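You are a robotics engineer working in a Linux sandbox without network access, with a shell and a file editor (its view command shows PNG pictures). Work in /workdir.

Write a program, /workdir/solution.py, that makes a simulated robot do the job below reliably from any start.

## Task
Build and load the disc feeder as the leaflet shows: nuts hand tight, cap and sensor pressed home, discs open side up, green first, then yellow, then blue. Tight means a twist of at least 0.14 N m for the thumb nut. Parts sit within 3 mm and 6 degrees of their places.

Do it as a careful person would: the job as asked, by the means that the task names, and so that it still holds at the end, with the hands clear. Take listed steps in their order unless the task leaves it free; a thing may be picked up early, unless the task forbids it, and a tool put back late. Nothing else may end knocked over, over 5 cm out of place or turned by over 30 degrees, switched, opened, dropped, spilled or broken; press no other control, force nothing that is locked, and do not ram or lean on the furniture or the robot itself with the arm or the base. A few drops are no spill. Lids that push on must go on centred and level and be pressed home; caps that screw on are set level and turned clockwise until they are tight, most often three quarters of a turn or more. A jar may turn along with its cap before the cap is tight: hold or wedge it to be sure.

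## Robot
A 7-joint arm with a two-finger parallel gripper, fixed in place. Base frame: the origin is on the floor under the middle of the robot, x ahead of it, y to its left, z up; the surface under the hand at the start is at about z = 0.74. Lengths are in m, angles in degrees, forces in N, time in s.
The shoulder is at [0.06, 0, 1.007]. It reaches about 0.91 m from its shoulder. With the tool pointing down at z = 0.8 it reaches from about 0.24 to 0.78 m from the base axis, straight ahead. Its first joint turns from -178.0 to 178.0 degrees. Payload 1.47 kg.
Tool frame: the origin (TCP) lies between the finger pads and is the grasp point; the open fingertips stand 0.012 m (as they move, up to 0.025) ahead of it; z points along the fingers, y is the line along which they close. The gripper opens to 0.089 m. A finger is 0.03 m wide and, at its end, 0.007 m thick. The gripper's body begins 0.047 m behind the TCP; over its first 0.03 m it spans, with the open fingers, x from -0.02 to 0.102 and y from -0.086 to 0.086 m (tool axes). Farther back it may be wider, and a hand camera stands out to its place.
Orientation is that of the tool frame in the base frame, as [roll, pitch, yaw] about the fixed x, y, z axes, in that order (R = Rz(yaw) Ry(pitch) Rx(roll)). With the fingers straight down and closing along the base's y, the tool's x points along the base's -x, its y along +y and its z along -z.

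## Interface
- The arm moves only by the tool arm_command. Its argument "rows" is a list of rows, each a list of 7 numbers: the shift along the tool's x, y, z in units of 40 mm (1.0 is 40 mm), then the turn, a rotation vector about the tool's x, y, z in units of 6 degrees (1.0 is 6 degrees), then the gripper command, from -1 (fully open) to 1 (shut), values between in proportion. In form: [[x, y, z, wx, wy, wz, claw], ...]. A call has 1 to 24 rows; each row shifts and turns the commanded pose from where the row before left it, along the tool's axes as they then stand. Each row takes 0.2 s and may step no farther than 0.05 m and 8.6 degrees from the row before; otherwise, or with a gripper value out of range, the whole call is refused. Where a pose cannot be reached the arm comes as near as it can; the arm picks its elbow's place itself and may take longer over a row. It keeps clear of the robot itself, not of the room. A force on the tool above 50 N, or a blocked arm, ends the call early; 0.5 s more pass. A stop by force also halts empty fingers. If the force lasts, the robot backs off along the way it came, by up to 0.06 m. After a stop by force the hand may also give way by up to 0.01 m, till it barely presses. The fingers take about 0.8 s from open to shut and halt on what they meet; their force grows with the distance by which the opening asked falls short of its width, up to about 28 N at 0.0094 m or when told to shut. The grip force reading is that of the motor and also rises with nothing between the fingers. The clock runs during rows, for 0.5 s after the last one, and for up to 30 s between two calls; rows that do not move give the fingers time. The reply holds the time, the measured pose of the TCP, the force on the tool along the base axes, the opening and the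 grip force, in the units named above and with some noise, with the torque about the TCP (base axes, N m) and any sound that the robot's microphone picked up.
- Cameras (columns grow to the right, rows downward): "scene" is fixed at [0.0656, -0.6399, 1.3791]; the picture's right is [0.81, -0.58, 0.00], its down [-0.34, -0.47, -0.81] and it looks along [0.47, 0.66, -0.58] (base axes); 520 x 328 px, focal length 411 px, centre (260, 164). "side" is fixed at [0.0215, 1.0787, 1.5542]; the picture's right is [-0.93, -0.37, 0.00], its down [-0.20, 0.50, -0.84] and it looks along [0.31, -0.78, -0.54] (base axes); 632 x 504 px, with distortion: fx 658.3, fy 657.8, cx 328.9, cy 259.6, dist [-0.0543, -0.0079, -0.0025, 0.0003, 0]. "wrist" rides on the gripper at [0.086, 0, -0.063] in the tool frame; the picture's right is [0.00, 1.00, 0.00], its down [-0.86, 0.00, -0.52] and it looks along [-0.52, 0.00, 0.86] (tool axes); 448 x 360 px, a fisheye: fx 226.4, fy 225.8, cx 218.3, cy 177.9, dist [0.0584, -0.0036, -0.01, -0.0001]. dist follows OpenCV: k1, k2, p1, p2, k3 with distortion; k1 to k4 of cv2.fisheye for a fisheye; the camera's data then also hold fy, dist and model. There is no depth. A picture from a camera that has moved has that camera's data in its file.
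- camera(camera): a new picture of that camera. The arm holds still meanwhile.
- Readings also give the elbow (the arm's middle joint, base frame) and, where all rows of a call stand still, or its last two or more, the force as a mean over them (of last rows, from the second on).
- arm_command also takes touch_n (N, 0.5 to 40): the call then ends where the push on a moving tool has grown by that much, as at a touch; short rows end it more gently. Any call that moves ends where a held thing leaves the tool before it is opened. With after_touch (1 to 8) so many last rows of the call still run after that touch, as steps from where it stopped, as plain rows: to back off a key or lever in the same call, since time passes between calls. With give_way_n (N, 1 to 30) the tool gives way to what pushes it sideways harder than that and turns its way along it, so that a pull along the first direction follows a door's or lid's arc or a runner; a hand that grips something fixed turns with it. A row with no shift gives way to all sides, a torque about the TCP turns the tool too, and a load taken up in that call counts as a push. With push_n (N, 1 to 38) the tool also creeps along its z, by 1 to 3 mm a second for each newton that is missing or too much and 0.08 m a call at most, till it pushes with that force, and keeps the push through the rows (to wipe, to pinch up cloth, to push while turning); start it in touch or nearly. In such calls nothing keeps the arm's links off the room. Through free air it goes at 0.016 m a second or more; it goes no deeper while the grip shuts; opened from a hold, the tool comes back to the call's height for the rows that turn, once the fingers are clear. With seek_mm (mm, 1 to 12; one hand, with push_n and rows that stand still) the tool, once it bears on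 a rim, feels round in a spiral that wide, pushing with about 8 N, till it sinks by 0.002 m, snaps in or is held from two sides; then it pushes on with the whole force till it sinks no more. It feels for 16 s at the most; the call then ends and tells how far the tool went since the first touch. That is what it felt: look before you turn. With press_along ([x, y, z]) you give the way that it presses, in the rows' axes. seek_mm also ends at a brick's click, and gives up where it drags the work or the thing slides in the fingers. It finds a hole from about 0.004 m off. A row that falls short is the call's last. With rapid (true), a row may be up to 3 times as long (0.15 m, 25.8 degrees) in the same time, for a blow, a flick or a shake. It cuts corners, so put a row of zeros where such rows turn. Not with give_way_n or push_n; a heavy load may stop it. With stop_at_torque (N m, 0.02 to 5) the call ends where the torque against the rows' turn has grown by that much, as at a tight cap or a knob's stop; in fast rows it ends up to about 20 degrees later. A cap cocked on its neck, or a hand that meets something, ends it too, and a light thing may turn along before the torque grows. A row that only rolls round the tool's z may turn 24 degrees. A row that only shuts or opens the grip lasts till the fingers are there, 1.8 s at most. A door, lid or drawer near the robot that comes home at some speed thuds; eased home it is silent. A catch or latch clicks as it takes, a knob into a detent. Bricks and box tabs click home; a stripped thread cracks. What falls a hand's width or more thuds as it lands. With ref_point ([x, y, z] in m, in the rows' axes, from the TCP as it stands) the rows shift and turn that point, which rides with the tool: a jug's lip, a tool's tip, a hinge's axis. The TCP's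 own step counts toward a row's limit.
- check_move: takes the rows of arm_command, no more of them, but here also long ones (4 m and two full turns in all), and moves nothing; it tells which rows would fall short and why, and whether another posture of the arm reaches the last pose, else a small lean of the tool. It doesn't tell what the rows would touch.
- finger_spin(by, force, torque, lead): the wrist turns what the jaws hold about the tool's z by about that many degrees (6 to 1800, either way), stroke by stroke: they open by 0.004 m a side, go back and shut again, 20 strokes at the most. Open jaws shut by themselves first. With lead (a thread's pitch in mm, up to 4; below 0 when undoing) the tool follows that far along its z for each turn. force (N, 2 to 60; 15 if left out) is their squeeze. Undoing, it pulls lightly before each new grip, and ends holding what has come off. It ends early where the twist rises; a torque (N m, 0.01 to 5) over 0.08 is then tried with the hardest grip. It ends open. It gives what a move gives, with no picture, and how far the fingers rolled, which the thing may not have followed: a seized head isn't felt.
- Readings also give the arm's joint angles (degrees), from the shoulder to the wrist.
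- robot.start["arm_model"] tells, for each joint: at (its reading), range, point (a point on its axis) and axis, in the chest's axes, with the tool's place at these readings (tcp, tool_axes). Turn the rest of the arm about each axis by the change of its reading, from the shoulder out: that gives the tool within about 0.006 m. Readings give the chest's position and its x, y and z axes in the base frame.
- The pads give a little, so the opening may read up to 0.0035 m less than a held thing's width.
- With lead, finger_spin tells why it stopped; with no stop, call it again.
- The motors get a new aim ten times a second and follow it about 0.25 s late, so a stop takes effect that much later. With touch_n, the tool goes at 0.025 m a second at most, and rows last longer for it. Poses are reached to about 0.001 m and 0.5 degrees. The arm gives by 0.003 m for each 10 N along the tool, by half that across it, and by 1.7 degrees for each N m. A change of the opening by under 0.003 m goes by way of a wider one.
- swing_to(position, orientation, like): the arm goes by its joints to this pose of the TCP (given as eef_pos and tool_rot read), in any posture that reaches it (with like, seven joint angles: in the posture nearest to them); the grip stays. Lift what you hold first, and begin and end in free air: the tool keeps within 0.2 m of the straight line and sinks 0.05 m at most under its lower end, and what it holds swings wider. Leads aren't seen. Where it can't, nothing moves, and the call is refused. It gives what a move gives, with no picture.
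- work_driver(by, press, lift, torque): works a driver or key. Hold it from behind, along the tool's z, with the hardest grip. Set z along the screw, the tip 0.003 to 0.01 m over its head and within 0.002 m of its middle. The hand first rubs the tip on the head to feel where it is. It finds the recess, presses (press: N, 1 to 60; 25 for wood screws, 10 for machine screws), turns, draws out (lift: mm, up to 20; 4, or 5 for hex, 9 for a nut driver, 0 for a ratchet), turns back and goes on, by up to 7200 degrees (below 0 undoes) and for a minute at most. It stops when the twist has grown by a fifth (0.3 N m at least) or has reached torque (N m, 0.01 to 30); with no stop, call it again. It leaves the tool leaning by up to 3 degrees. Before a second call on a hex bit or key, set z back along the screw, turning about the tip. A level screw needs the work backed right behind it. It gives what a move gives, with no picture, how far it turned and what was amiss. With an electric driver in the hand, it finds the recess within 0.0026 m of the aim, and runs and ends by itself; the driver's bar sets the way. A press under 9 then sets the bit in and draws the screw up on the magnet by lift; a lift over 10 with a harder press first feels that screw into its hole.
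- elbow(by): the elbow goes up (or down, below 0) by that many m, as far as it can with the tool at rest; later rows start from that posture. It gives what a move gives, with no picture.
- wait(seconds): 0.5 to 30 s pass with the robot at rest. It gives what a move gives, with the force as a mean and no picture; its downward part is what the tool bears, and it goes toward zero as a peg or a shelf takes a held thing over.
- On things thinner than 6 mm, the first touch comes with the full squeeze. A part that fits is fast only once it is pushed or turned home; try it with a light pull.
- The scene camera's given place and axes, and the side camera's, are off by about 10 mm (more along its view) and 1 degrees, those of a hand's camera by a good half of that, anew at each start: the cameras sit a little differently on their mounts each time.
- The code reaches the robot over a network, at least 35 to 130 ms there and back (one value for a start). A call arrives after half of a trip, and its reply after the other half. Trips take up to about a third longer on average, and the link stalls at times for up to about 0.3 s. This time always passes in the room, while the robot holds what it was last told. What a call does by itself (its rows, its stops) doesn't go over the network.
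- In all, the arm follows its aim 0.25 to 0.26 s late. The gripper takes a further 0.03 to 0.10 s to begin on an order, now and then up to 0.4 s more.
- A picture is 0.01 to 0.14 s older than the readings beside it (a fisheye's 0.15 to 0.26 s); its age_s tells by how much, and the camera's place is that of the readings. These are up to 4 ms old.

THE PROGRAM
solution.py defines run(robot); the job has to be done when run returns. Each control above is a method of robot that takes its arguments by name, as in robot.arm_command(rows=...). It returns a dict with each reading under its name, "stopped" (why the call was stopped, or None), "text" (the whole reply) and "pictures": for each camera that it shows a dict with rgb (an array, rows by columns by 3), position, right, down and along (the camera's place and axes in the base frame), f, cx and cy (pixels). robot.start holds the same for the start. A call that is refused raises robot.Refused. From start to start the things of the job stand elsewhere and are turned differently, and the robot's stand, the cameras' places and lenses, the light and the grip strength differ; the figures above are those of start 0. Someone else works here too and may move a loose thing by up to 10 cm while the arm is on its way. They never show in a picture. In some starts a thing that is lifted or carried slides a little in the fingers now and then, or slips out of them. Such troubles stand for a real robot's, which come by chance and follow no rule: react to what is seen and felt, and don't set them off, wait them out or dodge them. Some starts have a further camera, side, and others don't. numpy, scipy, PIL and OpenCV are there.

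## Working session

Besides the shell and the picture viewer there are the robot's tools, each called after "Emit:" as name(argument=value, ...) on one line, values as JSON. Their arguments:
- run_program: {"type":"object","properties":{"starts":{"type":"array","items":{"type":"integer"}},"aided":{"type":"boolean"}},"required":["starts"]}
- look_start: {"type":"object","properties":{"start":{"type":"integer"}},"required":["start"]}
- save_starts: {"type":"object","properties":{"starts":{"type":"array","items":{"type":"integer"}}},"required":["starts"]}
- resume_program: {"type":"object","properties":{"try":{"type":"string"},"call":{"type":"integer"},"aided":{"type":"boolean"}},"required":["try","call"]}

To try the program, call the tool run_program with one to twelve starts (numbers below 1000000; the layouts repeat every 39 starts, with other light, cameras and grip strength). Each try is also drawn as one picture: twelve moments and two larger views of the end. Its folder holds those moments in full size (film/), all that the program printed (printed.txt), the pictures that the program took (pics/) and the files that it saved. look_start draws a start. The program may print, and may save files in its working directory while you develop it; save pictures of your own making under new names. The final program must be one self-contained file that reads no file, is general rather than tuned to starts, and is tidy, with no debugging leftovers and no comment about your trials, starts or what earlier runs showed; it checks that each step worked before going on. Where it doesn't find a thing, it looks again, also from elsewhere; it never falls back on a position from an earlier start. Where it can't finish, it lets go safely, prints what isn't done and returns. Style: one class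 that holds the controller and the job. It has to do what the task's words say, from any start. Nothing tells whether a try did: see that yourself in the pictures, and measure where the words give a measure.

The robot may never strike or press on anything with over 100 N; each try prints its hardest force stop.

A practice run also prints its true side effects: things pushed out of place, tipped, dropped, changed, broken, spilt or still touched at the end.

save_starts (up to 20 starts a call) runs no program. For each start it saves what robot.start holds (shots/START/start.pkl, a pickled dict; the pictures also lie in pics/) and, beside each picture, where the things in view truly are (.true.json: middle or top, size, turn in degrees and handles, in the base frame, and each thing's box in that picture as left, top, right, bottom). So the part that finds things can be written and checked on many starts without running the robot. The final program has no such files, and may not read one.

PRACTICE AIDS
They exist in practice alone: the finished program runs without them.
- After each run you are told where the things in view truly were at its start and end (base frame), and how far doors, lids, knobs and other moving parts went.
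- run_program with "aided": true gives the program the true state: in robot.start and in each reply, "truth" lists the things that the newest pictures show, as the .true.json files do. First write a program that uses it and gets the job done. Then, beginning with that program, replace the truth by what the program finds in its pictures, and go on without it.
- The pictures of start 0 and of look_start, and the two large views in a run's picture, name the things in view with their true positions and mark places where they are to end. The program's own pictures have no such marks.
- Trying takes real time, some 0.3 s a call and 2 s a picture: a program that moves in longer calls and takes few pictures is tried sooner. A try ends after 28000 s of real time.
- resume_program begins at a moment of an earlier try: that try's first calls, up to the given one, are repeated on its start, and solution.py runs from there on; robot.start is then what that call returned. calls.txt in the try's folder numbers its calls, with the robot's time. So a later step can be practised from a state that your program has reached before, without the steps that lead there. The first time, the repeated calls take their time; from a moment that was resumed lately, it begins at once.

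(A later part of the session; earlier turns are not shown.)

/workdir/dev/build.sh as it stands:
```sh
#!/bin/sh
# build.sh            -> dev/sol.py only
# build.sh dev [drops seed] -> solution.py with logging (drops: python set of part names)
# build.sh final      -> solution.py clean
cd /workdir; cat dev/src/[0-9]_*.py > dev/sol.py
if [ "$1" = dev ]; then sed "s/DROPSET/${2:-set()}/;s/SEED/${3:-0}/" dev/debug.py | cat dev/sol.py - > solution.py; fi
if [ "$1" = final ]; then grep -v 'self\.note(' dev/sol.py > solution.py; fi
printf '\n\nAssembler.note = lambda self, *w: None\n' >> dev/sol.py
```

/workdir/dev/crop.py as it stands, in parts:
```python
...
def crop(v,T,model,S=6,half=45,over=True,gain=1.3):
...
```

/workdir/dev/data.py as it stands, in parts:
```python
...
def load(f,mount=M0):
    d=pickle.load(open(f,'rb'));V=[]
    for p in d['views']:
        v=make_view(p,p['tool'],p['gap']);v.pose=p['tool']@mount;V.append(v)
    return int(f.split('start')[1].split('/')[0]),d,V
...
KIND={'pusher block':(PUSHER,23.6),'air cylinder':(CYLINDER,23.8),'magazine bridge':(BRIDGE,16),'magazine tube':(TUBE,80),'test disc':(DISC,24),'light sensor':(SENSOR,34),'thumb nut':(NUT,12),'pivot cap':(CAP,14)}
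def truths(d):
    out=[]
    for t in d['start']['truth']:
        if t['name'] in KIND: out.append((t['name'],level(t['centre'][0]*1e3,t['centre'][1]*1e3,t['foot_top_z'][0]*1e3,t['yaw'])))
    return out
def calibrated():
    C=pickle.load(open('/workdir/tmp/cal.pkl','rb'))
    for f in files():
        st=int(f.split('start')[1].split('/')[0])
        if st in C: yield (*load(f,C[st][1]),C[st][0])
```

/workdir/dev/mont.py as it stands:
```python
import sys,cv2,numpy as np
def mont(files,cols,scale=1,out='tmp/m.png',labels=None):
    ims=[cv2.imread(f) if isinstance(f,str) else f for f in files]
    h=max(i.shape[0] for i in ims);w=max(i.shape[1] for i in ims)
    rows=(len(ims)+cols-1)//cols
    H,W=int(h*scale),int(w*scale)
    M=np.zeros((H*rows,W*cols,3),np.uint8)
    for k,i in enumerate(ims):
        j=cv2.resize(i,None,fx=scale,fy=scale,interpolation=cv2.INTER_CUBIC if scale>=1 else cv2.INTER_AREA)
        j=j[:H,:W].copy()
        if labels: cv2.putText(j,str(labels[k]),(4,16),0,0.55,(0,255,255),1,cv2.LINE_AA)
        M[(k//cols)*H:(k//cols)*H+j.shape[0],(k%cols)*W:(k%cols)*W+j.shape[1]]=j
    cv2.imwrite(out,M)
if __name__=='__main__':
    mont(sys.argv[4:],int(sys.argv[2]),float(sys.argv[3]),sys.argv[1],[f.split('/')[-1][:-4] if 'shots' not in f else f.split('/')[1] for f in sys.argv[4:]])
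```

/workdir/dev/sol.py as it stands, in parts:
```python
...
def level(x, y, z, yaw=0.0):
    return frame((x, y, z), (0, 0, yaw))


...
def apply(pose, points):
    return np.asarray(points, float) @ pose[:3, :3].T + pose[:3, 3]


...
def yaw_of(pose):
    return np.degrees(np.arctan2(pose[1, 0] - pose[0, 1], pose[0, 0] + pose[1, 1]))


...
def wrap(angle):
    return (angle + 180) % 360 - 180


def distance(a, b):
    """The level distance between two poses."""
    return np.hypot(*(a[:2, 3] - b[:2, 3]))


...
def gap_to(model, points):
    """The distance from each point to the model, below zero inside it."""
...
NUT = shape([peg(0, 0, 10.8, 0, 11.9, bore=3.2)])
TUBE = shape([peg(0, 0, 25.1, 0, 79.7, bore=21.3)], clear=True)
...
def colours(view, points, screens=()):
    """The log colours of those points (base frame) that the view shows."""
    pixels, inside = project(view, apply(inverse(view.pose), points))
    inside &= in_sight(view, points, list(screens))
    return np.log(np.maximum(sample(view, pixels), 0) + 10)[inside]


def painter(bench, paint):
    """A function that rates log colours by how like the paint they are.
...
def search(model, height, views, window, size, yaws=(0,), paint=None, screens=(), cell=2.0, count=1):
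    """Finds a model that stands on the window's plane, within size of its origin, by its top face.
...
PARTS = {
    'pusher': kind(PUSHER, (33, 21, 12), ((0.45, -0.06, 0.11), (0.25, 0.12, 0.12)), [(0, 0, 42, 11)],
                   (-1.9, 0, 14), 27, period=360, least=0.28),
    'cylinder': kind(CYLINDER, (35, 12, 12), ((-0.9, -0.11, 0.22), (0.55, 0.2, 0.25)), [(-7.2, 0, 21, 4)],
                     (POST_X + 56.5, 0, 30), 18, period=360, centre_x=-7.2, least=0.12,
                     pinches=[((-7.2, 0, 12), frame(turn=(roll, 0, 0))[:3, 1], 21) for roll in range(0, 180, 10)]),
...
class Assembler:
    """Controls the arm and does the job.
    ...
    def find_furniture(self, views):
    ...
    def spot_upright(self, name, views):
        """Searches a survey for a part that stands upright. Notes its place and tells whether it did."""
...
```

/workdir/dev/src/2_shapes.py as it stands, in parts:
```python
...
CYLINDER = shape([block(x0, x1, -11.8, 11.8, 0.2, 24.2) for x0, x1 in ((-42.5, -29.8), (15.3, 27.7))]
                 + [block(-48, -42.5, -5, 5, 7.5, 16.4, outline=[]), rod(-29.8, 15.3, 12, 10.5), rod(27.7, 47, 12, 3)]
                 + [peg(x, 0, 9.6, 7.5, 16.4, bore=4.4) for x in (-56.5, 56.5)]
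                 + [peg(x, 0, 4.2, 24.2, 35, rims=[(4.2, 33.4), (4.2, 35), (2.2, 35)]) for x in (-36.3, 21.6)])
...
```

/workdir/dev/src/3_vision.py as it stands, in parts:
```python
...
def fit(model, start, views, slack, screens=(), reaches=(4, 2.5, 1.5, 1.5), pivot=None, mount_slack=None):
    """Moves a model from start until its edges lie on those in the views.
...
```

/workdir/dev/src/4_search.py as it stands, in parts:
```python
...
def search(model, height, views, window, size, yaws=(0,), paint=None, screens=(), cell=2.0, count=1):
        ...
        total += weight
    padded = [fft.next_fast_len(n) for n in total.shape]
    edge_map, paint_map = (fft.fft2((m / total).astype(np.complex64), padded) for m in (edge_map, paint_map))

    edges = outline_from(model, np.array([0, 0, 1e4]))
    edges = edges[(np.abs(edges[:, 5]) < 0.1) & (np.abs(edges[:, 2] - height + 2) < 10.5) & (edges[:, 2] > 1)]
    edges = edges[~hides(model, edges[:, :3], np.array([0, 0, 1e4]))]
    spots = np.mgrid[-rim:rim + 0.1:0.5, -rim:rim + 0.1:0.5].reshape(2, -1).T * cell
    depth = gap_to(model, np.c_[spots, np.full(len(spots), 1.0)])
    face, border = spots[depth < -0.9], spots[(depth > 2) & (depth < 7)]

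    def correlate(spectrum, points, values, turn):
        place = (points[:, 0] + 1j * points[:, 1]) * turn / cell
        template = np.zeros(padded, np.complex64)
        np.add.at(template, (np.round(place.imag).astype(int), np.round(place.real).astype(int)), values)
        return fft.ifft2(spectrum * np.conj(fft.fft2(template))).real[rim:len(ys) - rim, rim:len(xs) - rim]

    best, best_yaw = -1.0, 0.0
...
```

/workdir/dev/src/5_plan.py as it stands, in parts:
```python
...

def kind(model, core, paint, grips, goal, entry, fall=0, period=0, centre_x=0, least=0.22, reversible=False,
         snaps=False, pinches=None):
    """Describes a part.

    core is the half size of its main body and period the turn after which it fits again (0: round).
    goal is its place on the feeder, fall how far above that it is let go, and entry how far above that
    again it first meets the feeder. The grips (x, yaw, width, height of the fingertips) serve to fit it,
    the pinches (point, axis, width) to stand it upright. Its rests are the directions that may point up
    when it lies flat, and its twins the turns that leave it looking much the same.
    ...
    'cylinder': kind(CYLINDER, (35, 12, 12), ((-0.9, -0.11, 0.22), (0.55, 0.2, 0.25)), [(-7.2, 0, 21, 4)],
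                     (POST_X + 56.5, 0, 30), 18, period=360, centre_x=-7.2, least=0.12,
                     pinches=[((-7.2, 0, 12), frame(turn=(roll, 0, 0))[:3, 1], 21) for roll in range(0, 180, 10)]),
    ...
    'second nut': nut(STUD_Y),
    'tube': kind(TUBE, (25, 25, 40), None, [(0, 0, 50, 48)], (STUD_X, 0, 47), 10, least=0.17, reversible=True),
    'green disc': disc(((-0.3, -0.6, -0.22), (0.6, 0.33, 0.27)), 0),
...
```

```bash
cd /workdir/dev && cat > t_surv.py <<'EOF'
from data import *
import sol,time,os
def blank():
    A=Assembler(SimpleNamespace(start=dict(eef_pos=[.45,0,1.0],tool_rot=[180,0,0],finger_gap=.0888)));return A
if __name__=='__main__':
  out={}
  for i,(st,d,V,W) in enumerate(calibrated()):
    if i%2!=int(sys.argv[1]): continue
    A=blank();A.feeder=W;S=V[:10];tr=truths(d);t=time.time();notes={}
    ring=[(x,y,0) for x in range(-200,201,8) for y in range(-130,131,8) if abs(x)>170 or abs(y)>95]
    A.bench_colour=np.median(np.vstack([colours(v,apply(W,ring)) for v in S]),axis=0)
    A.note=lambda *w: notes.__setitem__(w[1] if w[0]=='spot' else w[0],w[2] if w[0]=='spot' else w[1])
    A.find_furniture(S);row=['L%.2f n%d'%(notes['leaflet'],len(A.furniture))]
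    for n in sorted(PARTS,key=lambda name: PARTS[name].model in (NUT,TUBE)):
        ok=A.spot_upright(n,S);r=np.sort(np.r_[notes[n],0,0])[::-1]
        if ok:
            e,P=min(((distance(A.places[n],P),P) for k,P in tr if KIND[k][0] is PARTS[n].model),key=lambda q:q[0],default=(-1,None))
            y=wrap(yaw_of(A.places[n])-yaw_of(P)) if P is not None and PARTS[n].period else 0
            if n in('bridge','sensor'): y=(y+90)%180-90
        row.append('%s %.2f/%.2f%s'%(n[:3],r[0],r[1],' NONE' if not ok else '' if 0<=e<4 and abs(y)<4 else ' !%.0f,%.0f'%(e,y)))
    print(st,' | '.join(row),'%.0fs'%(time.time()-t),flush=True)
EOF
export OMP_NUM_THREADS=1; (python3 t_surv.py 0 > ../tmp/o0 2>&1 &  python3 t_surv.py 1 > ../tmp/o1 2>&1; wait); cat ../tmp/o0 ../tmp/o1
```

```text
Traceback (most recent call last):
  File "/workdir/dev/t_surv.py", line 14, in <module>
    for n in sorted(PARTS,key=lambda name: PARTS[name].model in (NUT,TUBE)):
             ~~~~~~^^^^^^^^^^^^^^^^^^^^^^^^^^^^^^^^^^^^^^^^^^^^^^^^^^^^^^^^
  File "/workdir/dev/t_surv.py", line 14, in <lambda>
    for n in sorted(PARTS,key=lambda name: PARTS[name].model in (NUT,TUBE)):
                                           ^^^^^^^^^^^^^^^^^^^^^^^^^^^^^^^
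ValueError: The truth value of an array with more than one element is ambiguous. Use a.any() or a.all()
Traceback (most recent call last):
  File "/workdir/dev/t_surv.py", line 14, in <module>
    for n in sorted(PARTS,key=lambda name: PARTS[name].model in (NUT,TUBE)):
             ~~~~~~^^^^^^^^^^^^^^^^^^^^^^^^^^^^^^^^^^^^^^^^^^^^^^^^^^^^^^^^
  File "/workdir/dev/t_surv.py", line 14, in <lambda>
    for n in sorted(PARTS,key=lambda name: PARTS[name].model in (NUT,TUBE)):
                                           ^^^^^^^^^^^^^^^^^^^^^^^^^^^^^^^
ValueError: The truth value of an array with more than one element is ambiguous. Use a.any() or a.all()
```

```bash
cd /workdir/dev && sed -i "s/key=lambda name: PARTS\[name\].model in (NUT, *TUBE))/key=lambda name: PARTS[name].reversible)/" src/6_job.py t_surv.py && ./build.sh && export OMP_NUM_THREADS=1; (python3 t_surv.py 0 > ../tmp/o0 2>&1 &  python3 t_surv.py 1 > ../tmp/o1 2>&1; wait); cat ../tmp/o0 ../tmp/o1
```

```text
Traceback (most recent call last):
  File "/workdir/dev/t_surv.py", line 15, in <module>
    ok=A.spot_upright(n,S);r=np.sort(np.r_[notes[n],0,0])[::-1]
  File "/workdir/dev/sol.py", line 1094, in spot_upright
    for score, pose in search(part.model, 2 * part.core[2], views, self.feeder @ level(0, 30, 2), (540, 340),
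                       ~~~~~~^^^^^^^^^^^^^^^^^^^^^^^^^^^^^^^^^^^^^^^^^^^^^^^^^^^^^^^^^^^^^^^^^^^^^^^^^^^^^^^^
  File "/workdir/dev/sol.py", line 531, in search
    values = np.r_[np.full(len(face), 1 / len(face)), np.full(len(border), -0.7 / len(border))]
                                      ~~^~~~~~~~~~~
ZeroDivisionError: division by zero
Traceback (most recent call last):
  File "/workdir/dev/t_surv.py", line 15, in <module>
    ok=A.spot_upright(n,S);r=np.sort(np.r_[notes[n],0,0])[::-1]
  File "/workdir/dev/sol.py", line 1094, in spot_upright
    for score, pose in search(part.model, 2 * part.core[2], views, self.feeder @ level(0, 30, 2), (540, 340),
                       ~~~~~~^^^^^^^^^^^^^^^^^^^^^^^^^^^^^^^^^^^^^^^^^^^^^^^^^^^^^^^^^^^^^^^^^^^^^^^^^^^^^^^^
  File "/workdir/dev/sol.py", line 531, in search
    values = np.r_[np.full(len(face), 1 / len(face)), np.full(len(border), -0.7 / len(border))]
                                      ~~^~~~~~~~~~~
ZeroDivisionError: division by zero
```

```bash
cd /workdir/dev && python3 - <<'EOF'
p='src/4_search.py';s=open(p).read()
s=s.replace("depth = gap_to(model, np.c_[spots, np.full(len(spots), 1.0)])","depth = np.minimum(*[gap_to(model, np.c_[spots, np.full(len(spots), z)]) for z in (1, height / 4)])")
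open(p,'w').write(s)
EOF
./build.sh && export OMP_NUM_THREADS=1; (python3 t_surv.py 0 > ../tmp/o0 2>&1 &  python3 t_surv.py 1 > ../tmp/o1 2>&1; wait); cat ../tmp/o0 ../tmp/o1
```

```text
0 L0.47 n4 | pus 0.71/0.11 | cyl 0.09/0.03 NONE | sen 0.55/0.00 | bri 0.68/0.00 | cap 0.42/0.11 | gre 0.62/0.00 | yel 0.68/0.00 | blu 0.66/0.00 | fir 0.55/0.51 | sec 0.51/0.07 | tub 0.29/0.06 25s
2 L0.44 n4 | pus 0.63/0.07 | cyl 0.17/0.05 | sen 0.61/0.11 | bri 0.68/0.00 | cap 0.50/0.00 | gre 0.62/0.00 | yel 0.64/0.00 | blu 0.73/0.00 | fir 0.50/0.49 | sec 0.49/0.07 | tub 0.43/0.09 23s
9 L0.44 n4 | pus 0.58/0.13 | cyl 0.09/0.07 NONE | sen 0.48/0.07 | bri 0.62/0.00 | cap 0.28/0.00 | gre 0.42/0.00 | yel 0.60/0.00 | blu 0.48/0.00 | fir 0.54/0.44 | sec 0.44/0.08 | tub 0.32/0.08 29s
12 L0.47 n4 | pus 0.71/0.14 | cyl 0.10/0.00 NONE | sen 0.58/0.12 | bri 0.67/0.00 | cap 0.41/0.00 | gre 0.61/0.00 | yel 0.74/0.00 | blu 0.72/0.00 | fir 0.54/0.43 | sec 0.43/0.13 | tub 0.40/0.08 21s
17 L0.45 n4 | pus 0.66/0.12 | cyl 0.08/0.00 NONE | sen 0.53/0.00 | bri 0.63/0.00 | cap 0.46/0.00 | gre 0.52/0.00 | yel 0.61/0.00 | blu 0.55/0.00 | fir 0.47/0.47 | sec 0.47/0.12 | tub 0.22/0.05 17s
27 L0.41 n4 | pus 0.75/0.13 | cyl 0.09/0.04 NONE | sen 0.46/0.00 | bri 0.60/0.00 | cap 0.46/0.00 | gre 0.52/0.00 | yel 0.59/0.00 | blu 0.55/0.00 | fir 0.46/0.44 | sec 0.44/0.00 | tub 0.20/0.06 16s
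34 L0.46 n4 | pus 0.63/0.13 | cyl 0.18/0.00 | sen 0.58/0.00 | bri 0.65/0.06 | cap 0.49/0.09 | gre 0.50/0.00 | yel 0.61/0.00 | blu 0.62/0.00 | fir 0.62/0.43 | sec 0.43/0.06 | tub 0.43/0.04 17s
1 L0.52 n4 | pus 0.52/0.00 | cyl 0.00/0.00 NONE | sen 0.56/0.00 | bri 0.57/0.00 | cap 0.44/0.00 | gre 0.65/0.00 | yel 0.64/0.00 | blu 0.60/0.00 | fir 0.56/0.37 | sec 0.37/0.00 | tub 0.40/0.08 22s
7 L0.54 n4 | pus 0.62/0.11 | cyl 0.00/0.00 NONE | sen 0.58/0.00 | bri 0.67/0.00 | cap 0.50/0.09 | gre 0.61/0.00 | yel 0.66/0.00 | blu 0.63/0.00 | fir 0.64/0.44 | sec 0.44/0.00 | tub 0.43/0.08 21s
10 L0.50 n4 | pus 0.66/0.15 | cyl 0.00/0.00 NONE | sen 0.53/0.08 | bri 0.62/0.00 | cap 0.32/0.00 | gre 0.56/0.00 | yel 0.53/0.00 | blu 0.44/0.00 | fir 0.68/0.46 | sec 0.46/0.10 | tub 0.36/0.06 25s
14 L0.47 n4 | pus 0.62/0.14 | cyl 0.06/0.00 NONE | sen 0.51/0.00 | bri 0.60/0.07 | cap 0.38/0.00 | gre 0.50/0.00 | yel 0.52/0.00 | blu 0.61/0.00 | fir 0.55/0.49 | sec 0.49/0.09 | tub 0.30/0.09 22s
18 L0.48 n4 | pus 0.73/0.06 | cyl 0.08/0.00 NONE | sen 0.57/0.06 | bri 0.66/0.00 | cap 0.51/0.00 | gre 0.57/0.00 | yel 0.68/0.00 | blu 0.58/0.00 | fir 0.45/0.42 | sec 0.42/0.00 | tub 0.34/0.05 16s
31 L0.44 n4 | pus 0.63/0.14 | cyl 0.07/0.06 NONE | sen 0.61/0.00 | bri 0.71/0.00 | cap 0.41/0.00 | gre 0.69/0.00 | yel 0.61/0.00 | blu 0.66/0.00 | fir 0.67/0.44 | sec 0.44/0.07 | tub 0.39/0.09 17s
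37 L0.43 n4 | pus 0.68/0.13 | cyl 0.13/0.00 | sen 0.60/0.00 | bri 0.66/0.00 | cap 0.37/0.00 | gre 0.43/0.00 | yel 0.63/0.00 | blu 0.52/0.00 | fir 0.51/0.41 | sec 0.41/0.07 | tub 0.29/0.06 18s
```

```bash
cd /workdir/dev && cat > t_cyl.py <<'EOF'
from t_surv import *
ims=[]
for i,(st,d,V,W) in enumerate(calibrated()):
    S=V[:10];P=[P for k,P in truths(d) if k=='air cylinder'][0]
    v=min(S,key=lambda v: np.linalg.norm(v.pose[:3,3]-P[:3,3]))
    from crop import crop
    if i<8: ims.append(crop(v,P,CYLINDER,4,50,False))
    ring=[(x,y,0) for x in range(-200,201,8) for y in range(-130,131,8) if abs(x)>170 or abs(y)>95]
    b=np.median(np.vstack([colours(v,apply(W,ring)) for v in S]),axis=0)
    pt=painter(b,PARTS['cylinder'].paint);row=[]
    for h in (12,16,20,24):
        s,T=search(CYLINDER,h,S,P,(10,10),np.arange(-4,5,4),pt)[0]
        s2,T2=search(CYLINDER,h,S,P,(10,10),np.arange(-4,5,4),None)[0]
        f=fit(CYLINDER,T,S,(3,3,.5,.1,.1,3),[],reaches=(3,2,1.5))
        row.append('%.2f e%.2f s%.2f d%.0f'%(s,s2,f.support,distance(f.pose,P)))
    print(st,' | '.join(row))
mont(ims,4,1,'../tmp/a.png')
EOF
python3 t_cyl.py
```

```text
0 0.37 e0.65 s0.61 d1 | 0.33 e0.60 s0.61 d1 | 0.30 e0.54 s0.61 d1 | 0.26 e0.49 s0.61 d1
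1 0.33 e0.64 s0.61 d1 | 0.30 e0.57 s0.60 d1 | 0.28 e0.47 s0.60 d1 | 0.27 e0.46 s0.60 d1
2 0.38 e0.56 s0.53 d0 | 0.36 e0.56 s0.53 d0 | 0.35 e0.53 s0.53 d0 | 0.35 e0.50 s0.53 d0
7 0.31 e0.46 s0.41 d1 | 0.28 e0.42 s0.36 d1 | 0.29 e0.41 s0.36 d1 | 0.28 e0.36 s0.37 d0
9 0.31 e0.53 s0.47 d0 | 0.28 e0.51 s0.31 d5 | 0.26 e0.46 s0.31 d5 | 0.23 e0.42 s0.24 d11
10 0.32 e0.59 s0.41 d0 | 0.27 e0.55 s0.41 d0 | 0.26 e0.52 s0.41 d0 | 0.23 e0.46 s0.40 d0
12 0.35 e0.66 s0.60 d0 | 0.28 e0.62 s0.60 d0 | 0.29 e0.52 s0.30 d10 | 0.25 e0.47 s0.30 d10
14 0.35 e0.66 s0.57 d0 | 0.30 e0.60 s0.57 d0 | 0.28 e0.52 s0.57 d0 | 0.24 e0.48 s0.57 d0
17 0.34 e0.59 s0.51 d1 | 0.31 e0.55 s0.34 d4 | 0.31 e0.46 s0.34 d4 | 0.27 e0.41 s0.34 d4
18 0.34 e0.57 s0.49 d1 | 0.31 e0.57 s0.49 d1 | 0.30 e0.52 s0.35 d2 | 0.29 e0.49 s0.36 d2
27 0.36 e0.49 s0.52 d0 | 0.33 e0.47 s0.51 d0 | 0.32 e0.45 s0.51 d0 | 0.32 e0.44 s0.46 d0
31 0.36 e0.48 s0.52 d0 | 0.33 e0.48 s0.52 d0 | 0.30 e0.42 s0.50 d0 | 0.28 e0.35 s0.41 d2
34 0.38 e0.58 s0.57 d0 | 0.35 e0.54 s0.57 d0 | 0.34 e0.50 s0.57 d0 | 0.33 e0.45 s0.56 d0
37 0.39 e0.46 s0.44 d1 | 0.38 e0.48 s0.44 d1 | 0.37 e0.45 s0.44 d0 | 0.33 e0.36 s0.44 d0
```

View /workdir/tmp/a.png

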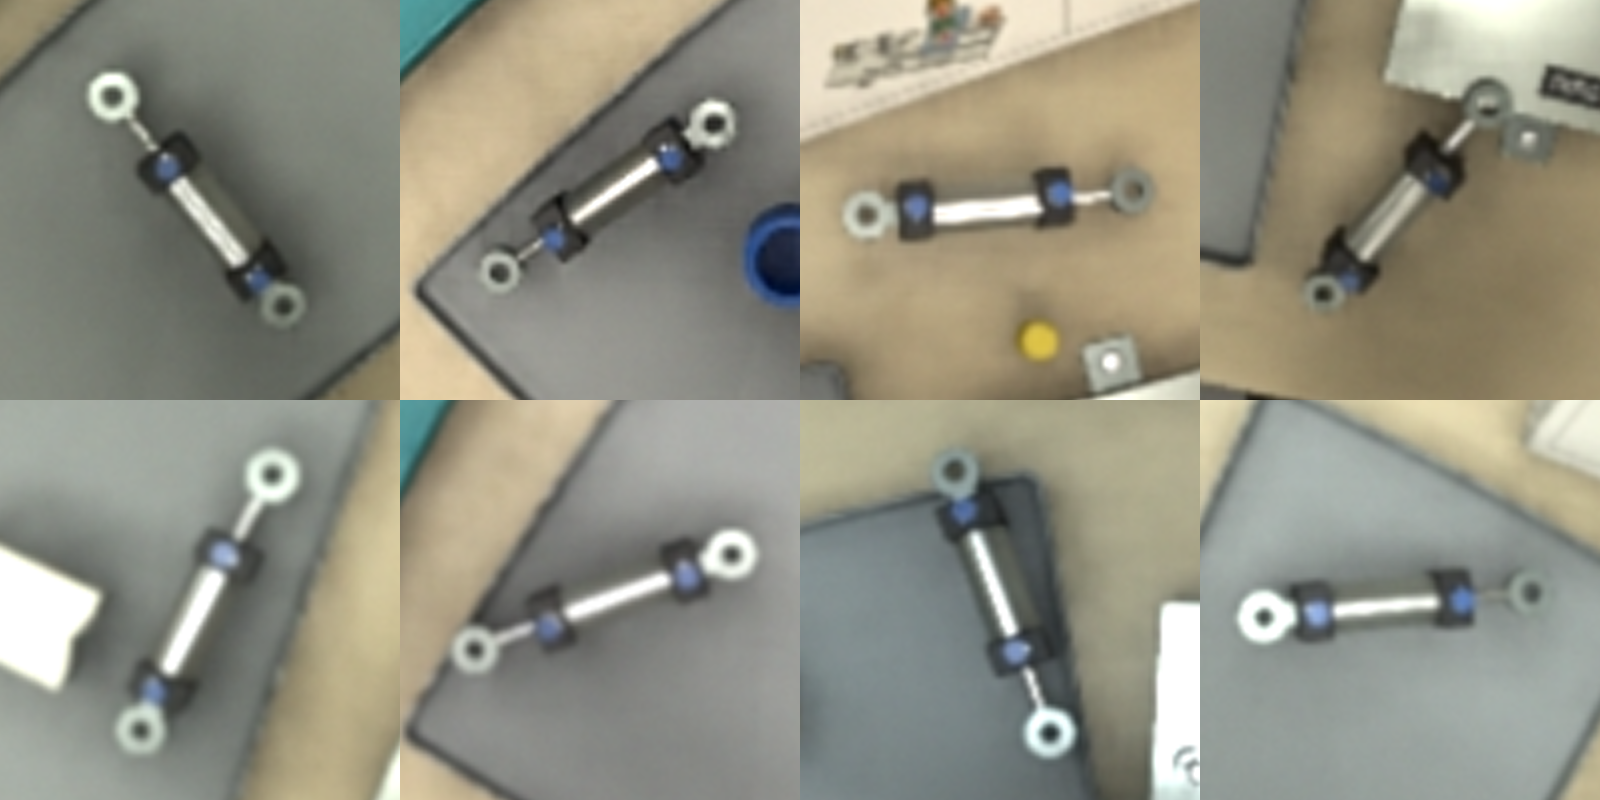

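```bash
cd /workdir/dev && python3 - <<'EOF'
p='src/4_search.py';s=open(p).read()
s=s.replace("depth = np.minimum(*[gap_to(model, np.c_[spots, np.full(len(spots), z)]) for z in (1, height / 4)])","depth = gap_to(model, np.c_[spots, np.full(len(spots), 1.2)])").replace("spots[depth < -0.9]","spots[depth < -0.6]")
open(p,'w').write(s)
p='src/6_job.py';s=open(p).read()
s=s.replace("""        for score, pose in search(part.model, 2 * part.core[2], views, self.feeder @ level(0, 30, 2), (540, 340),
""","""        top = 14 if part.model is CYLINDER else 2 * part.core[2]
        for score, pose in search(part.model, top, views, self.feeder @ level(0, 30, 2), (540, 340),
""")
open(p,'w').write(s)
EOF
./build.sh && export OMP_NUM_THREADS=1; (python3 t_surv.py 0 > ../tmp/o0 2>&1 &  python3 t_surv.py 1 > ../tmp/o1 2>&1; wait); cat ../tmp/o0 ../tmp/o1 | cut -c1-70; grep -c 'NONE\|!' ../tmp/o0 ../tmp/o1
```

```text
0 L0.47 n4 | pus 0.71/0.11 | cyl 0.31/0.09 | sen 0.55/0.00 | bri 0.67/
2 L0.44 n4 | pus 0.63/0.07 | cyl 0.29/0.04 | sen 0.61/0.11 | bri 0.68/
9 L0.44 n4 | pus 0.57/0.13 | cyl 0.20/0.07 | sen 0.48/0.07 | bri 0.62/
12 L0.47 n4 | pus 0.70/0.14 | cyl 0.28/0.07 | sen 0.58/0.12 | bri 0.67
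17 L0.45 n4 | pus 0.65/0.12 | cyl 0.23/0.06 | sen 0.53/0.00 | bri 0.62
27 L0.41 n4 | pus 0.75/0.13 | cyl 0.26/0.12 | sen 0.46/0.00 | bri 0.60
34 L0.46 n4 | pus 0.62/0.13 | cyl 0.30/0.00 | sen 0.58/0.00 | bri 0.65
1 L0.52 n4 | pus 0.52/0.00 | cyl 0.25/0.00 | sen 0.56/0.00 | bri 0.57/
7 L0.54 n4 | pus 0.62/0.11 | cyl 0.20/0.04 | sen 0.58/0.00 | bri 0.66/
10 L0.50 n4 | pus 0.66/0.15 | cyl 0.18/0.08 | sen 0.53/0.08 | bri 0.62
14 L0.47 n4 | pus 0.62/0.14 | cyl 0.29/0.07 | sen 0.51/0.00 | bri 0.60
18 L0.48 n4 | pus 0.72/0.05 | cyl 0.23/0.09 | sen 0.57/0.06 | bri 0.66
31 L0.44 n4 | pus 0.62/0.14 | cyl 0.27/0.10 | sen 0.61/0.00 | bri 0.71
37 L0.43 n4 | pus 0.67/0.13 | cyl 0.22/0.11 | sen 0.60/0.00 | bri 0.65
../tmp/o0:0
../tmp/o1:0
```

```bash
cd /workdir && sed -i 's/least=0.22, rev/least=0.2, rev/;s/least=0.12/least=0.13/;s/least=0.17/least=0.14/' dev/src/5_plan.py && dev/build.sh dev && ls shots/0 shots/0/pics; python3 -c "
import json,glob
for f in glob.glob('shots/0/pics/*side.true.json'):
    d=json.load(open(f))
    for t in (d if isinstance(d,list) else d.get('things',d)): print({k:v for k,v in t.items() if k!='box'})
" | cut -c1-220
```

```text
shots/0:
pics
start.pkl

shots/0/pics:
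000_scene.json
000_scene.png
000_scene.true.json
000_side.json
000_side.png
000_side.true.json
000_wrist.json
000_wrist.png
000_wrist.true.json
{'name': 'pusher block', 'centre': [0.323, 0.208, 0.759], 'size': [0.066, 0.042, 0.038], 'yaw': 25.0, 'tilt': 0, 'foot_top_z': [0.74, 0.778]}
{'name': 'air cylinder', 'centre': [0.463, 0.369, 0.761], 'size': [0.133, 0.024, 0.035], 'yaw': 82.0, 'tilt': 0, 'foot_top_z': [0.744, 0.779]}
{'name': 'magazine bridge', 'centre': [0.309, 0.017, 0.748], 'size': [0.058, 0.126, 0.016], 'yaw': -19.0, 'tilt': 0, 'foot_top_z': [0.74, 0.756]}
{'name': 'magazine tube', 'centre': [0.409, -0.274, 0.784], 'size': [0.05, 0.05, 0.08], 'yaw': 112.0, 'tilt': 0, 'foot_top_z': [0.744, 0.824]}
{'name': 'test disc', 'centre': [0.605, 0.03, 0.752], 'size': [0.04, 0.04, 0.024], 'yaw': -84.0, 'tilt': 0, 'foot_top_z': [0.74, 0.764]}
{'name': 'test disc', 'centre': [0.357, 0.125, 0.752], 'size': [0.04, 0.04, 0.024], 'yaw': 89.0, 'tilt': 0, 'foot_top_z': [0.74, 0.764]}
{'name': 'test disc', 'centre': [0.599, 0.109, 0.752], 'size': [0.04, 0.04, 0.024], 'yaw': -145.0, 'tilt': 0, 'foot_top_z': [0.74, 0.764]}
{'name': 'light sensor', 'centre': [0.435, -0.197, 0.761], 'size': [0.032, 0.02, 0.034], 'yaw': -83.0, 'tilt': 0, 'foot_top_z': [0.744, 0.778]}
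{'name': 'thumb nut', 'centre': [0.708, -0.183, 0.746], 'size': [0.022, 0.022, 0.012], 'yaw': 17.0, 'tilt': 0, 'foot_top_z': [0.74, 0.752]}
{'name': 'thumb nut', 'centre': [0.271, -0.2, 0.746], 'size': [0.022, 0.022, 0.012], 'yaw': -77.0, 'tilt': 0, 'foot_top_z': [0.74, 0.752]}
{'name': 'pivot cap', 'centre': [0.31, 0.116, 0.748], 'size': [0.016, 0.016, 0.015], 'yaw': -128.0, 'tilt': 0, 'foot_top_z': [0.74, 0.755]}
{'name': 'leaflet', 'centre': [0.768, 0.163, 0.873], 'size': [0.42, 0.193, 0.265], 'yaw': -96.0, 'tilt': 0, 'foot_top_z': [0.74, 1.005]}
{'name': 'kitting tray', 'centre': [0.448, 0.365, 0.746], 'size': [0.2, 0.28, 0.012], 'yaw': -95.0, 'tilt': 0, 'foot_top_z': [0.74, 0.752]}
{'name': 'kitting tray', 'centre': [0.448, -0.22, 0.746], 'size': [0.2, 0.28, 0.012], 'yaw': -90.0, 'tilt': 0, 'foot_top_z': [0.74, 0.752]}
```

Emit:
run_program(starts=[3,6], aided=true)

```text
start 3: the program ran to its end; ended at 133 s after 68 calls; force stops 0; side effects: none; picture: runs/016_start3/film.png
truly, at the start (base frame, m): pusher block middle [0.188, 0.443, 0.759], turned 46.0 degrees; air cylinder middle [0.189, 0.617, 0.761], turned -49.0 degrees; magazine bridge middle [0.639, 0.304, 0.752], turned -46.0 degrees; magazine tube middle [0.587, 0.156, 0.784], turned -129.0 degrees; test disc middle [0.499, 0.559, 0.752], turned -153.0 degrees; test disc middle [0.289, 0.647, 0.756], turned 37.0 degrees; test disc middle [0.102, 0.463, 0.752], turned -40.0 degrees; light sensor middle [0.393, 0.282, 0.757], turned 74.0 degrees; thumb nut middle [0.493, 0.1, 0.746], turned 179.0 degrees; thumb nut middle [0.573, 0.495, 0.746], turned -79.0 degrees; pivot cap middle [0.322, 0.33, 0.748], turned 76.0 degrees; kitting tray middle [0.635, 0.24, 0.746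], turned -49.0 degrees
truly, at the end (base frame, m): pusher block middle [0.188, 0.444, 0.759], turned 46.0 degrees; air cylinder middle [0.189, 0.617, 0.761], turned -49.0 degrees; magazine bridge middle [0.639, 0.304, 0.752], turned -46.0 degrees; magazine tube middle [0.587, 0.156, 0.784], turned -129.0 degrees; test disc middle [0.499, 0.559, 0.752], turned -153.0 degrees; test disc middle [0.289, 0.647, 0.756], turned 37.0 degrees; test disc middle [0.102, 0.463, 0.752], turned -40.0 degrees; light sensor middle [0.393, 0.282, 0.757], turned 74.0 degrees; thumb nut middle [0.493, 0.1, 0.746], turned 179.0 degrees; thumb nut middle [0.573, 0.495, 0.746], turned -79.0 degrees; pivot cap middle [0.322, 0.33, 0.748], turned 76.0 degrees; kitting tray middle [0.209, 0.634, 0.746], turned -46.0 degrees; linen tray middle [0.009, 0.794, 0.755], turned -45.0 degrees
Stopped: there is no room to set the pusher down. Not fitted: pusher, cylinder, sensor, bridge, cap, first nut, second nut, tube, green disc, yellow disc, blue disc.

start 6: the program ran to its end; ended at 1391 s after 694 calls; force stops 1, the hardest at 64 N; side effects: none; picture: runs/016_start6/film.png
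truly, at the start (base frame, m): pusher block middle [0.284, 0.216, 0.759], turned -20.0 degrees; air cylinder middle [0.231, 0.488, 0.761], turned 61.0 degrees; magazine bridge middle [0.621, 0.074, 0.752], turned -39.0 degrees; magazine tube middle [0.654, 0.262, 0.78], turned 74.0 degrees; test disc middle [0.598, 0.313, 0.752], turned 136.0 degrees; test disc middle [0.373, 0.624, 0.752], turned -2.0 degrees; test disc middle [0.169, 0.302, 0.752], turned 155.0 degrees; light sensor middle [0.71, 0.201, 0.757], turned 127.0 degrees; thumb nut middle [0.402, 0.155, 0.746], turned -71.0 degrees; thumb nut middle [0.353, 0.119, 0.746], turned 16.0 degrees; pivot cap middle [0.293, 0.46, 0.751], turned 117.0 degrees
truly, at the end (base frame, m): pusher block middle [0.464, 0.276, 0.773], turned -45.0 degrees; air cylinder middle [0.411, 0.33, 0.787], turned -45.0 degrees; magazine bridge middle [0.506, 0.234, 0.789], turned -45.0 degrees; magazine tube middle [0.654, 0.262, 0.78], turned 74.0 degrees; test disc middle [0.598, 0.313, 0.752], turned 136.0 degrees; test disc middle [0.373, 0.624, 0.752], turned -2.0 degrees; test disc middle [0.169, 0.302, 0.752], turned 155.0 degrees; light sensor middle [0.586, 0.218, 0.771], turned -45.0 degrees; thumb nut middle [0.402, 0.155, 0.746], turned -71.0 degrees; thumb nut middle [0.471, 0.199, 0.806], turned 42.0 degrees; pivot cap middle [0.371, 0.369, 0.794], turned -169.0 degrees; kitting tray middle [0.624, 0.011, 0.746], turned -42.0 degrees; leaflet middle [0.682, 0.491, 0.873], turned -52.0 degrees; kitting tray middle [0.246, 0.458, 0.746], turned -45.0 degrees
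first nut: the force on the tool passed its limit at 64 N (the readings are from after the stop); the commanded pose is now the measured one
first nut: the first nut did not come up
first nut: the first nut did not come up
first nut: the first nut did not come up
first nut: the first nut did not come up
first nut: the first nut did not come up
first nut: the first nut did not come up
first nut: the first nut did not come up
first nut: the first nut did not come up
first nut: the first nut did not come up
first nut: the first nut did not come up
first nut: the first nut did not come up
first nut: the first nut did not come up
first nut: the first nut did not come up
first nut: the first nut did not come up
first nut: the first nut did not come up
Stopped: the first nut could not be fitted. Not fitted: first nut, second nut, tube, green disc, yellow disc, blue disc.
```

```bash
cd /workdir && tail -22 runs/016_start3/log.txt | cut -c1-220; sed -n '/== install pusher/,/== install cyl/p' runs/016_start6/log.txt | cut -c1-220
```

```text
  # spot tube [0.21 0.07 0.05]
== install pusher cpu 39
53 travel<hover<pick 8  [190.6 439.5 851.9] F [0.2 0.2 0. ] gap 88.9 J [ 60   7  14 129  -3  44 -61]  
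54 align<hover<pick   [191.5 439.6 851.8] F [ 0.5  0.  -0.3] gap 88.9 J [ 66   7   7 129  -2  44 -62]  
  view 14 inspect<pick<install
  # settle pusher 0.84 136.48 rival 0.83 124.86 lean 0.00 179.99 [-0.14 -0.31 -0.33]
  # newest 0.84
  # grip [ 5.   0.  21.9] [127.28 127.28   0.  ] 66.00 20 twist 62.71 lean 0.00
57 travel<pick<install 5  [191.2 438.9 806.3] F [-0.6  0.1  0.3] gap 85.9 J [ 66  13   7 131  -3  37 -60]  
  view 15 inspect<pick<install
  # settle pusher 0.76 137.72 rival 0.77 123.40 lean 0.05 179.96 [ 0.15  0.23 -0.13]
  # newest 0.76
60 align<pick<install   [191.5 439.9 806.5] F [0.7 0.  1.1] gap 85.9 J [ 66  13   7 130  -3  37 -60]  
61 pick<install<work 6 {'touch_n': 6} [191.1 439.4 761.6] F [ 0.1  0.3 -0.2] gap 85.9 J [ 66  19   7 131  -5  30 -59]  
62 set_fingers<pick<install 2  [191.2 439.4 762. ] F [ 1.1 -0.8  0.8] gap 66.0 J [ 66  19   7 131  -5  30 -59]  
  view 16 pick<install<_install2
  # gripped 0.63 [ 0.    0.23 -0.01] [-0.49 -0.37  0.44]
65 pick<install<work 3 {'touch_n': 14} [191.4 439.5 773.5] F [-0.2 -0.8 -1. ] gap 66.0 J [ 66  17   7 131  -4  32 -59]  
66 withdraw<work<run 5 {'touch_n': 3} [191.2 440.3 761.6] F [0.2 0.4 0.4] gap 66.0 J [ 66  19   7 131  -5  30 -59] STOP stopped in row 3: the force on the tool changed by as much as was asked; the commanded pose now lies
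67 set_fingers<withdraw<work 2  [191.2 440.3 761.6] F [ 0.2  0.  -0.1] gap 80.4 J [ 66  19   7 131  -5  30 -59]  
68 withdraw<work<run 4 {'touch_n': 15} [192.  439.2 831.8] F [-0.2 -0.4 -0.5] gap 80.4 J [ 64  10   9 130  -3  41 -61]  
cpu 42.28
== install pusher cpu 41
52 travel<hover<pick 24  [294.5 222.  860. ] F [-0.5 -0.2 -0.4] gap 88.5 J [ 33 -19  11 155   5  44  48]  
53 travel<hover<pick 3  [284.3 214.4 856.1] F [-0.8 -0.4 -0.8] gap 88.5 J [ 31 -22  13 158   7  44  58]  
54 align<hover<pick   [284.1 215.8 855. ] F [ 1.  -0.3  1.2] gap 88.5 J [ -4 -31  50 156  31  49  39]  
  view 14 inspect<pick<install
  # settle pusher 0.88 121.68 rival 0.90 122.11 lean 0.01 179.38 [ 0.56 -0.5  -0.19]
  # newest 0.88
  # grip [ 0.   -0.   34.92] [-180.   -0.   -0.] 42 20 twist -63.44 lean 0.01
57 travel<pick<install 5  [285.1 216.1 811.8] F [-0.2  0.2  0.1] gap 62.1 J [ -8 -21  57 159  30  37  41]  
  view 15 inspect<pick<install
  # settle pusher 0.72 104.47 rival 0.67 87.76 lean 0.00 180.00 [-0.47  0.2   0.04]
  # newest 0.73
60 align<pick<install   [283.9 215.9 810.4] F [-0.2 -0.4  0.1] gap 62.1 J [ -8 -21  57 159  30  37  41]  
61 pick<install<work 5 {'touch_n': 6} [285.4 214.6 775. ] F [-0.8 -0.5  0.1] gap 62.1 J [-16 -11  65 160  22  26  47]  
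62 set_fingers<pick<install 2  [285.4 214.6 775. ] F [0.  0.4 0.5] gap 41.6 J [-16 -11  64 161  23  26  47]  
  view 16 pick<install<_install2
  # gripped 0.62 [-0.01  0.01 -0.01] [ 1.09 -0.97  0.45]
65 pick<install<work 3 {'touch_n': 14} [285.4 215.9 786.4] F [ 0.2  0.  -0.8] gap 41.6 J [-13 -14  62 160  26  30  45]  
66 travel<bring<put 11  [462.1 274.5 830.3] F [ 0.4  0.3 -0.9] gap 41.6 J [-14  22  51 123 -24  46  96]  
  view 17 check_hold<bring<put
  # hold 0.58 [-0.01  0.02  0.16] [-0.   -0.    0.01] <
  # hold 0.58 [-0.    0.05  0.1 ] [-0.03  0.03  0.06] 
69 align<bring<put   [464.7 275.4 819.7] F [ 0.4  0.6 -0.7] gap 41.6 J [-13  24  49 122 -26  45  97]  
  view 18 check_hold<bring<put
  # hold 0.57 [-0.    0.02 -0.12] [-0.   -0.01  0.  ] <
  # hold 0.59 [-0.1   0.04 -0.11] [-0.03 -0.23  0.04] 
72 press<seat<put 19 {'push_n': 6} [465.3 275.5 789.2] F [-2.7 -2.3  4.4] gap 41.6 J [-10  28  45 122 -30  41 100]  
  # seat [ 0.47  0.41 -0.01] False
73 set_fingers<release<put 2  [465.2 275.5 789.2] F [-0.7 -0.1 -0.4] gap 51.0 J [-10  28  45 122 -30  41 100]  
74 release<put<install 4  [464.8 274.7 822.2] F [ 0.5 -0.7  0.5] gap 51.0 J [-12  23  48 122 -25  45  96]  
75 install<work<run 3  [464.6 275.3 846.2] F [-0.2 -0.5 -0.8] gap 89.0 J [-14  20  51 122 -21  47  94]  
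  view 19 is_home<install<_install2
  # home pusher 0.85 0.05 [ 0.08  0.37 -0.07  0.31]
78 travel<hover<look_at 7  [478.2 266.  869.5] F [-0.1  0.6 -0.2] gap 89.0 J [-18  19  53 119 -20  51  82]  
79 align<hover<look_at   [478.3 265.7 873.8] F [-0.7  0.2 -1.1] gap 89.0 J [ 46  12 -14 119   4  49  65]  
  view 20 look_at<is_home<install
  # home pusher 0.87 0.14 [-0.09  0.38  0.    0.41]
== install cylinder cpu 45
```

```bash
cd /workdir && sed -n '/== install first nut/,$p' runs/016_start6/log.txt | head -60 | cut -c1-250
```

```text
== install first nut cpu 71
182 travel<hover<pick 24  [372.2 177.  857.9] F [-0.1  0.9  0.2] gap 88.5 J [ -2 -13  31 148  10  43 -24]  
183 travel<hover<pick 10  [353.8 118.6 832.7] F [0.  0.3 0. ] gap 88.5 J [ -6 -18  30 158  15  39  -4]  
184 align<hover<pick   [352.4 118.6 831.2] F [0.7 0.2 0. ] gap 88.5 J [ 22 -16   0 159   0  37   7]  
  view 45 inspect<pick<install
  # settle first nut 0.77 47.15 rival 0.77 47.15 lean 0.00 0.00 [ 0.53 -0.25  0.01]
  # newest 0.77
  # grip [ 0.   -0.   27.66] [-155.88  -90.     -0.  ] 22 20 twist -7.01 lean 0.00
187 travel<pick<install 5  [352.8 118.6 786.7] F [ 0.  -0.1  0. ] gap 42.6 J [ 21  -7   1 160   0  27   7]  
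  view 46 inspect<pick<install
  # settle first nut 0.71 50.15 rival 0.71 50.15 lean 0.01 0.01 [-0.22  0.2   0.16]
  # newest 0.73
190 align<pick<install   [352.7 118.6 786.8] F [-0.4  0.6 -1.3] gap 42.6 J [ 21  -7   1 160   0  27   7]  
191 pick<install<work 3 {'touch_n': 6} [352.7 119.9 768.1] F [ 0.6 -0.1 -0.4] gap 42.6 J [ 21  -3   1 160   0  22   7]  
192 set_fingers<pick<install 2  [352.8 119.8 768.2] F [-0.3  0.3 -0.1] gap 22.0 J [ 21  -3   1 160   0  22   7]  
  view 47 pick<install<_install2
  # gripped 0.66 [0.14 0.05 0.  ] [-0.25  1.04  0.55]
195 pick<install<work 3 {'touch_n': 14} [353.2 119.2 780.1] F [-0.9  0.7 -0.9] gap 22.0 J [ 21  -6   1 160   0  25   7]  
196 travel<bring<put 10  [470.7 199.3 846.7] F [-0.3 -0.6 -0.6] gap 22.0 J [ 23   7   3 130  -1  43  -4]  
  view 48 check_hold<bring<put
  # hold 0.79 [-0.    0.01 -0.18] [ 0. -0.  0.] <
  # hold 0.82 [-0.43  0.02  0.24] [ 0.01 -0.07  0.  ] 
199 align<bring<put   [470.9 199.3 836.2] F [ 0.4  0.4 -0.7] gap 22.0 J [ 23   9   3 130  -1  41  -4]  
  view 49 check_hold<bring<put
  # hold 0.73 [-0.   -0.01  0.03] [ 0. -0.  0.] <
  # hold 0.77 [-0.39 -0.03  0.43] [0.02 0.11 0.  ] 
202 press<seat<put 10 {'push_n': 6} [471.1 199.6 831.2] F [-1.3 -0.1  4.6] gap 22.0 J [ 23   9   3 130  -1  40  -4]  
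  # seat [0.19 0.08 6.27] False
203 set_fingers<release<put 2  [471.  199.6 831.2] F [ 0.9 -0.2 -0.3] gap 30.9 J [ 23   9   3 130  -1  40  -4]  
204 release<put<install 2  [469.8 199.8 847.7] F [ 0.5  0.6 -0.7] gap 30.9 J [ 23   7   3 130  -1  43  -4]  
205 set_fingers<tighten<install 2  [469.8 199.8 847.6] F [-0.4 -0.1  0. ] gap 31.8 J [ 23   7   3 130  -1  43  -4]  
206 align<tighten<install   [471.6 199.3 830.5] F [-0.1 -0.4  0.4] gap 31.8 J [ 23  10   3 130   0  41   0]  
207 tighten<install<work  {'by': 1440, 'force': 25, 'torque': 0.2, 'lead': 1.0} [471.1 199.7 827. ] F [ 0.6 -0.2 -0.1] gap 32.9 J [ 30  10  -4 131   1  40 160]  
  # spun [0.1  0.21 1.97] strokes: 7
208 align<tighten<install   [462.4 163.8 803.6] F [-5.6 -4.6  6.3] gap 32.9 J [-51  89  97 124 -83 101  50] STOP the force on the tool passed its limit at 64 N (the readings are from after the stop); the commanded pose is now the measured one 
  # MISHAP first nut the force on the tool passed its limit at 64 N (the readings are from after the stop); the commanded pose is now the measured one
210 align<recover<install   [461.5 165.4 833.6] F [-0.2  0.2  0.6] gap 27.3 J [-50  90 102 123 -81 105  50]  
211 align<recover<install   [461.5 165.6 833.6] F [-0.4 -0.1  0.6] gap 27.3 J [ -7   9  31 130 -10  47   7]  
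212 travel<hover<look_at 20  [484.5 162.5 932.9] F [-0.7 -0.6  1.3] gap 88.4 J [ -8  -1  31 124  -5  57  95]  
213 align<hover<look_at   [485.  163.7 931.6] F [-0.7  0.   0.2] gap 88.4 J [ -8   0  31 124  -6  57  95]  
  view 50 look_at<find<install
216 travel<hover<look_at 18  [518.9 223.  927.7] F [ 0.1 -0.5  0.1] gap 88.4 J [ -7  12  35 112  -8  59   5]  
217 align<hover<look_at   [519.8 223.  927.6] F [ 0.4 -0.4  0.5] gap 88.4 J [ 26  10   0 111   0  59   0]  
  view 51 look_at<find<install
220 travel<hover<look_at 13  [375.7 153.2 899.9] F [0.  0.3 1.3] gap 88.4 J [  58  -46  -54  171 -142   18  108]  
221 align<hover<look_at   [374.8 153.1 899.4] F [-0.1 -0.2 -0.2] gap 88.4 J [  65  -58  -68  174 -135   28   88]  
  view 52 look_at<find<install
224 travel<hover<look_at 18  [452.1 231.5 932.8] F [ 0.2  0.2 -0.6] gap 88.4 J [  49   32  -33   85 -157  -70   70]  
225 align<hover<look_at   [451.1 232.7 931.9] F [-0.3  0.   0. ] gap 88.4 J [ 32   0  -3 124   6  57 -95]  
  view 53 look_at<find<install
  # settle first nut 0.80 33.36 rival 0.80 33.36 lean 1.27 1.27 [ 0.01  0.02 -0.01]
  # settle first nut 0.80 33.58 rival 0.80 33.58 lean 1.52 1.52 [ 0.03  0.01 -0.03]
  # settle first nut 0.80 33.58 rival 0.80 33.58 lean 1.52 1.52 [ 0.03  0.01 -0.03]
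  # fallen first nut [((0.8), 33, (0.55), ([471., 200., 805.]), 1), ((0.8), 34, (0.54), ([471., 200., 805.]), 2), ((0.8), 34, (0.54), ([471., 200., 805.]), 2)]
228 travel<hover<pick 18  [468.9 201.  892. ] F [0.2 0.5 0.2] gap 88.4 J [ 30   2  -3 127  -1  50   4]  
  view 54 inspect<pick<install
  # settle first nut 0.78 35.25 rival 0.78 35.25 lean 1.09 1.09 [ 0.01 -0.07  0.12]
  # newest 0.73
  # grip [ 0.   -0.   27.66] [-180.   -0.   -0.] 22 20 twist -1.96 lean 1.09
231 travel<pick<install 5  [469.4 198.5 847.1] F [1.  0.  0.2] gap 41.3 J [ 29   7  -3 131  -1  42   3]  
```

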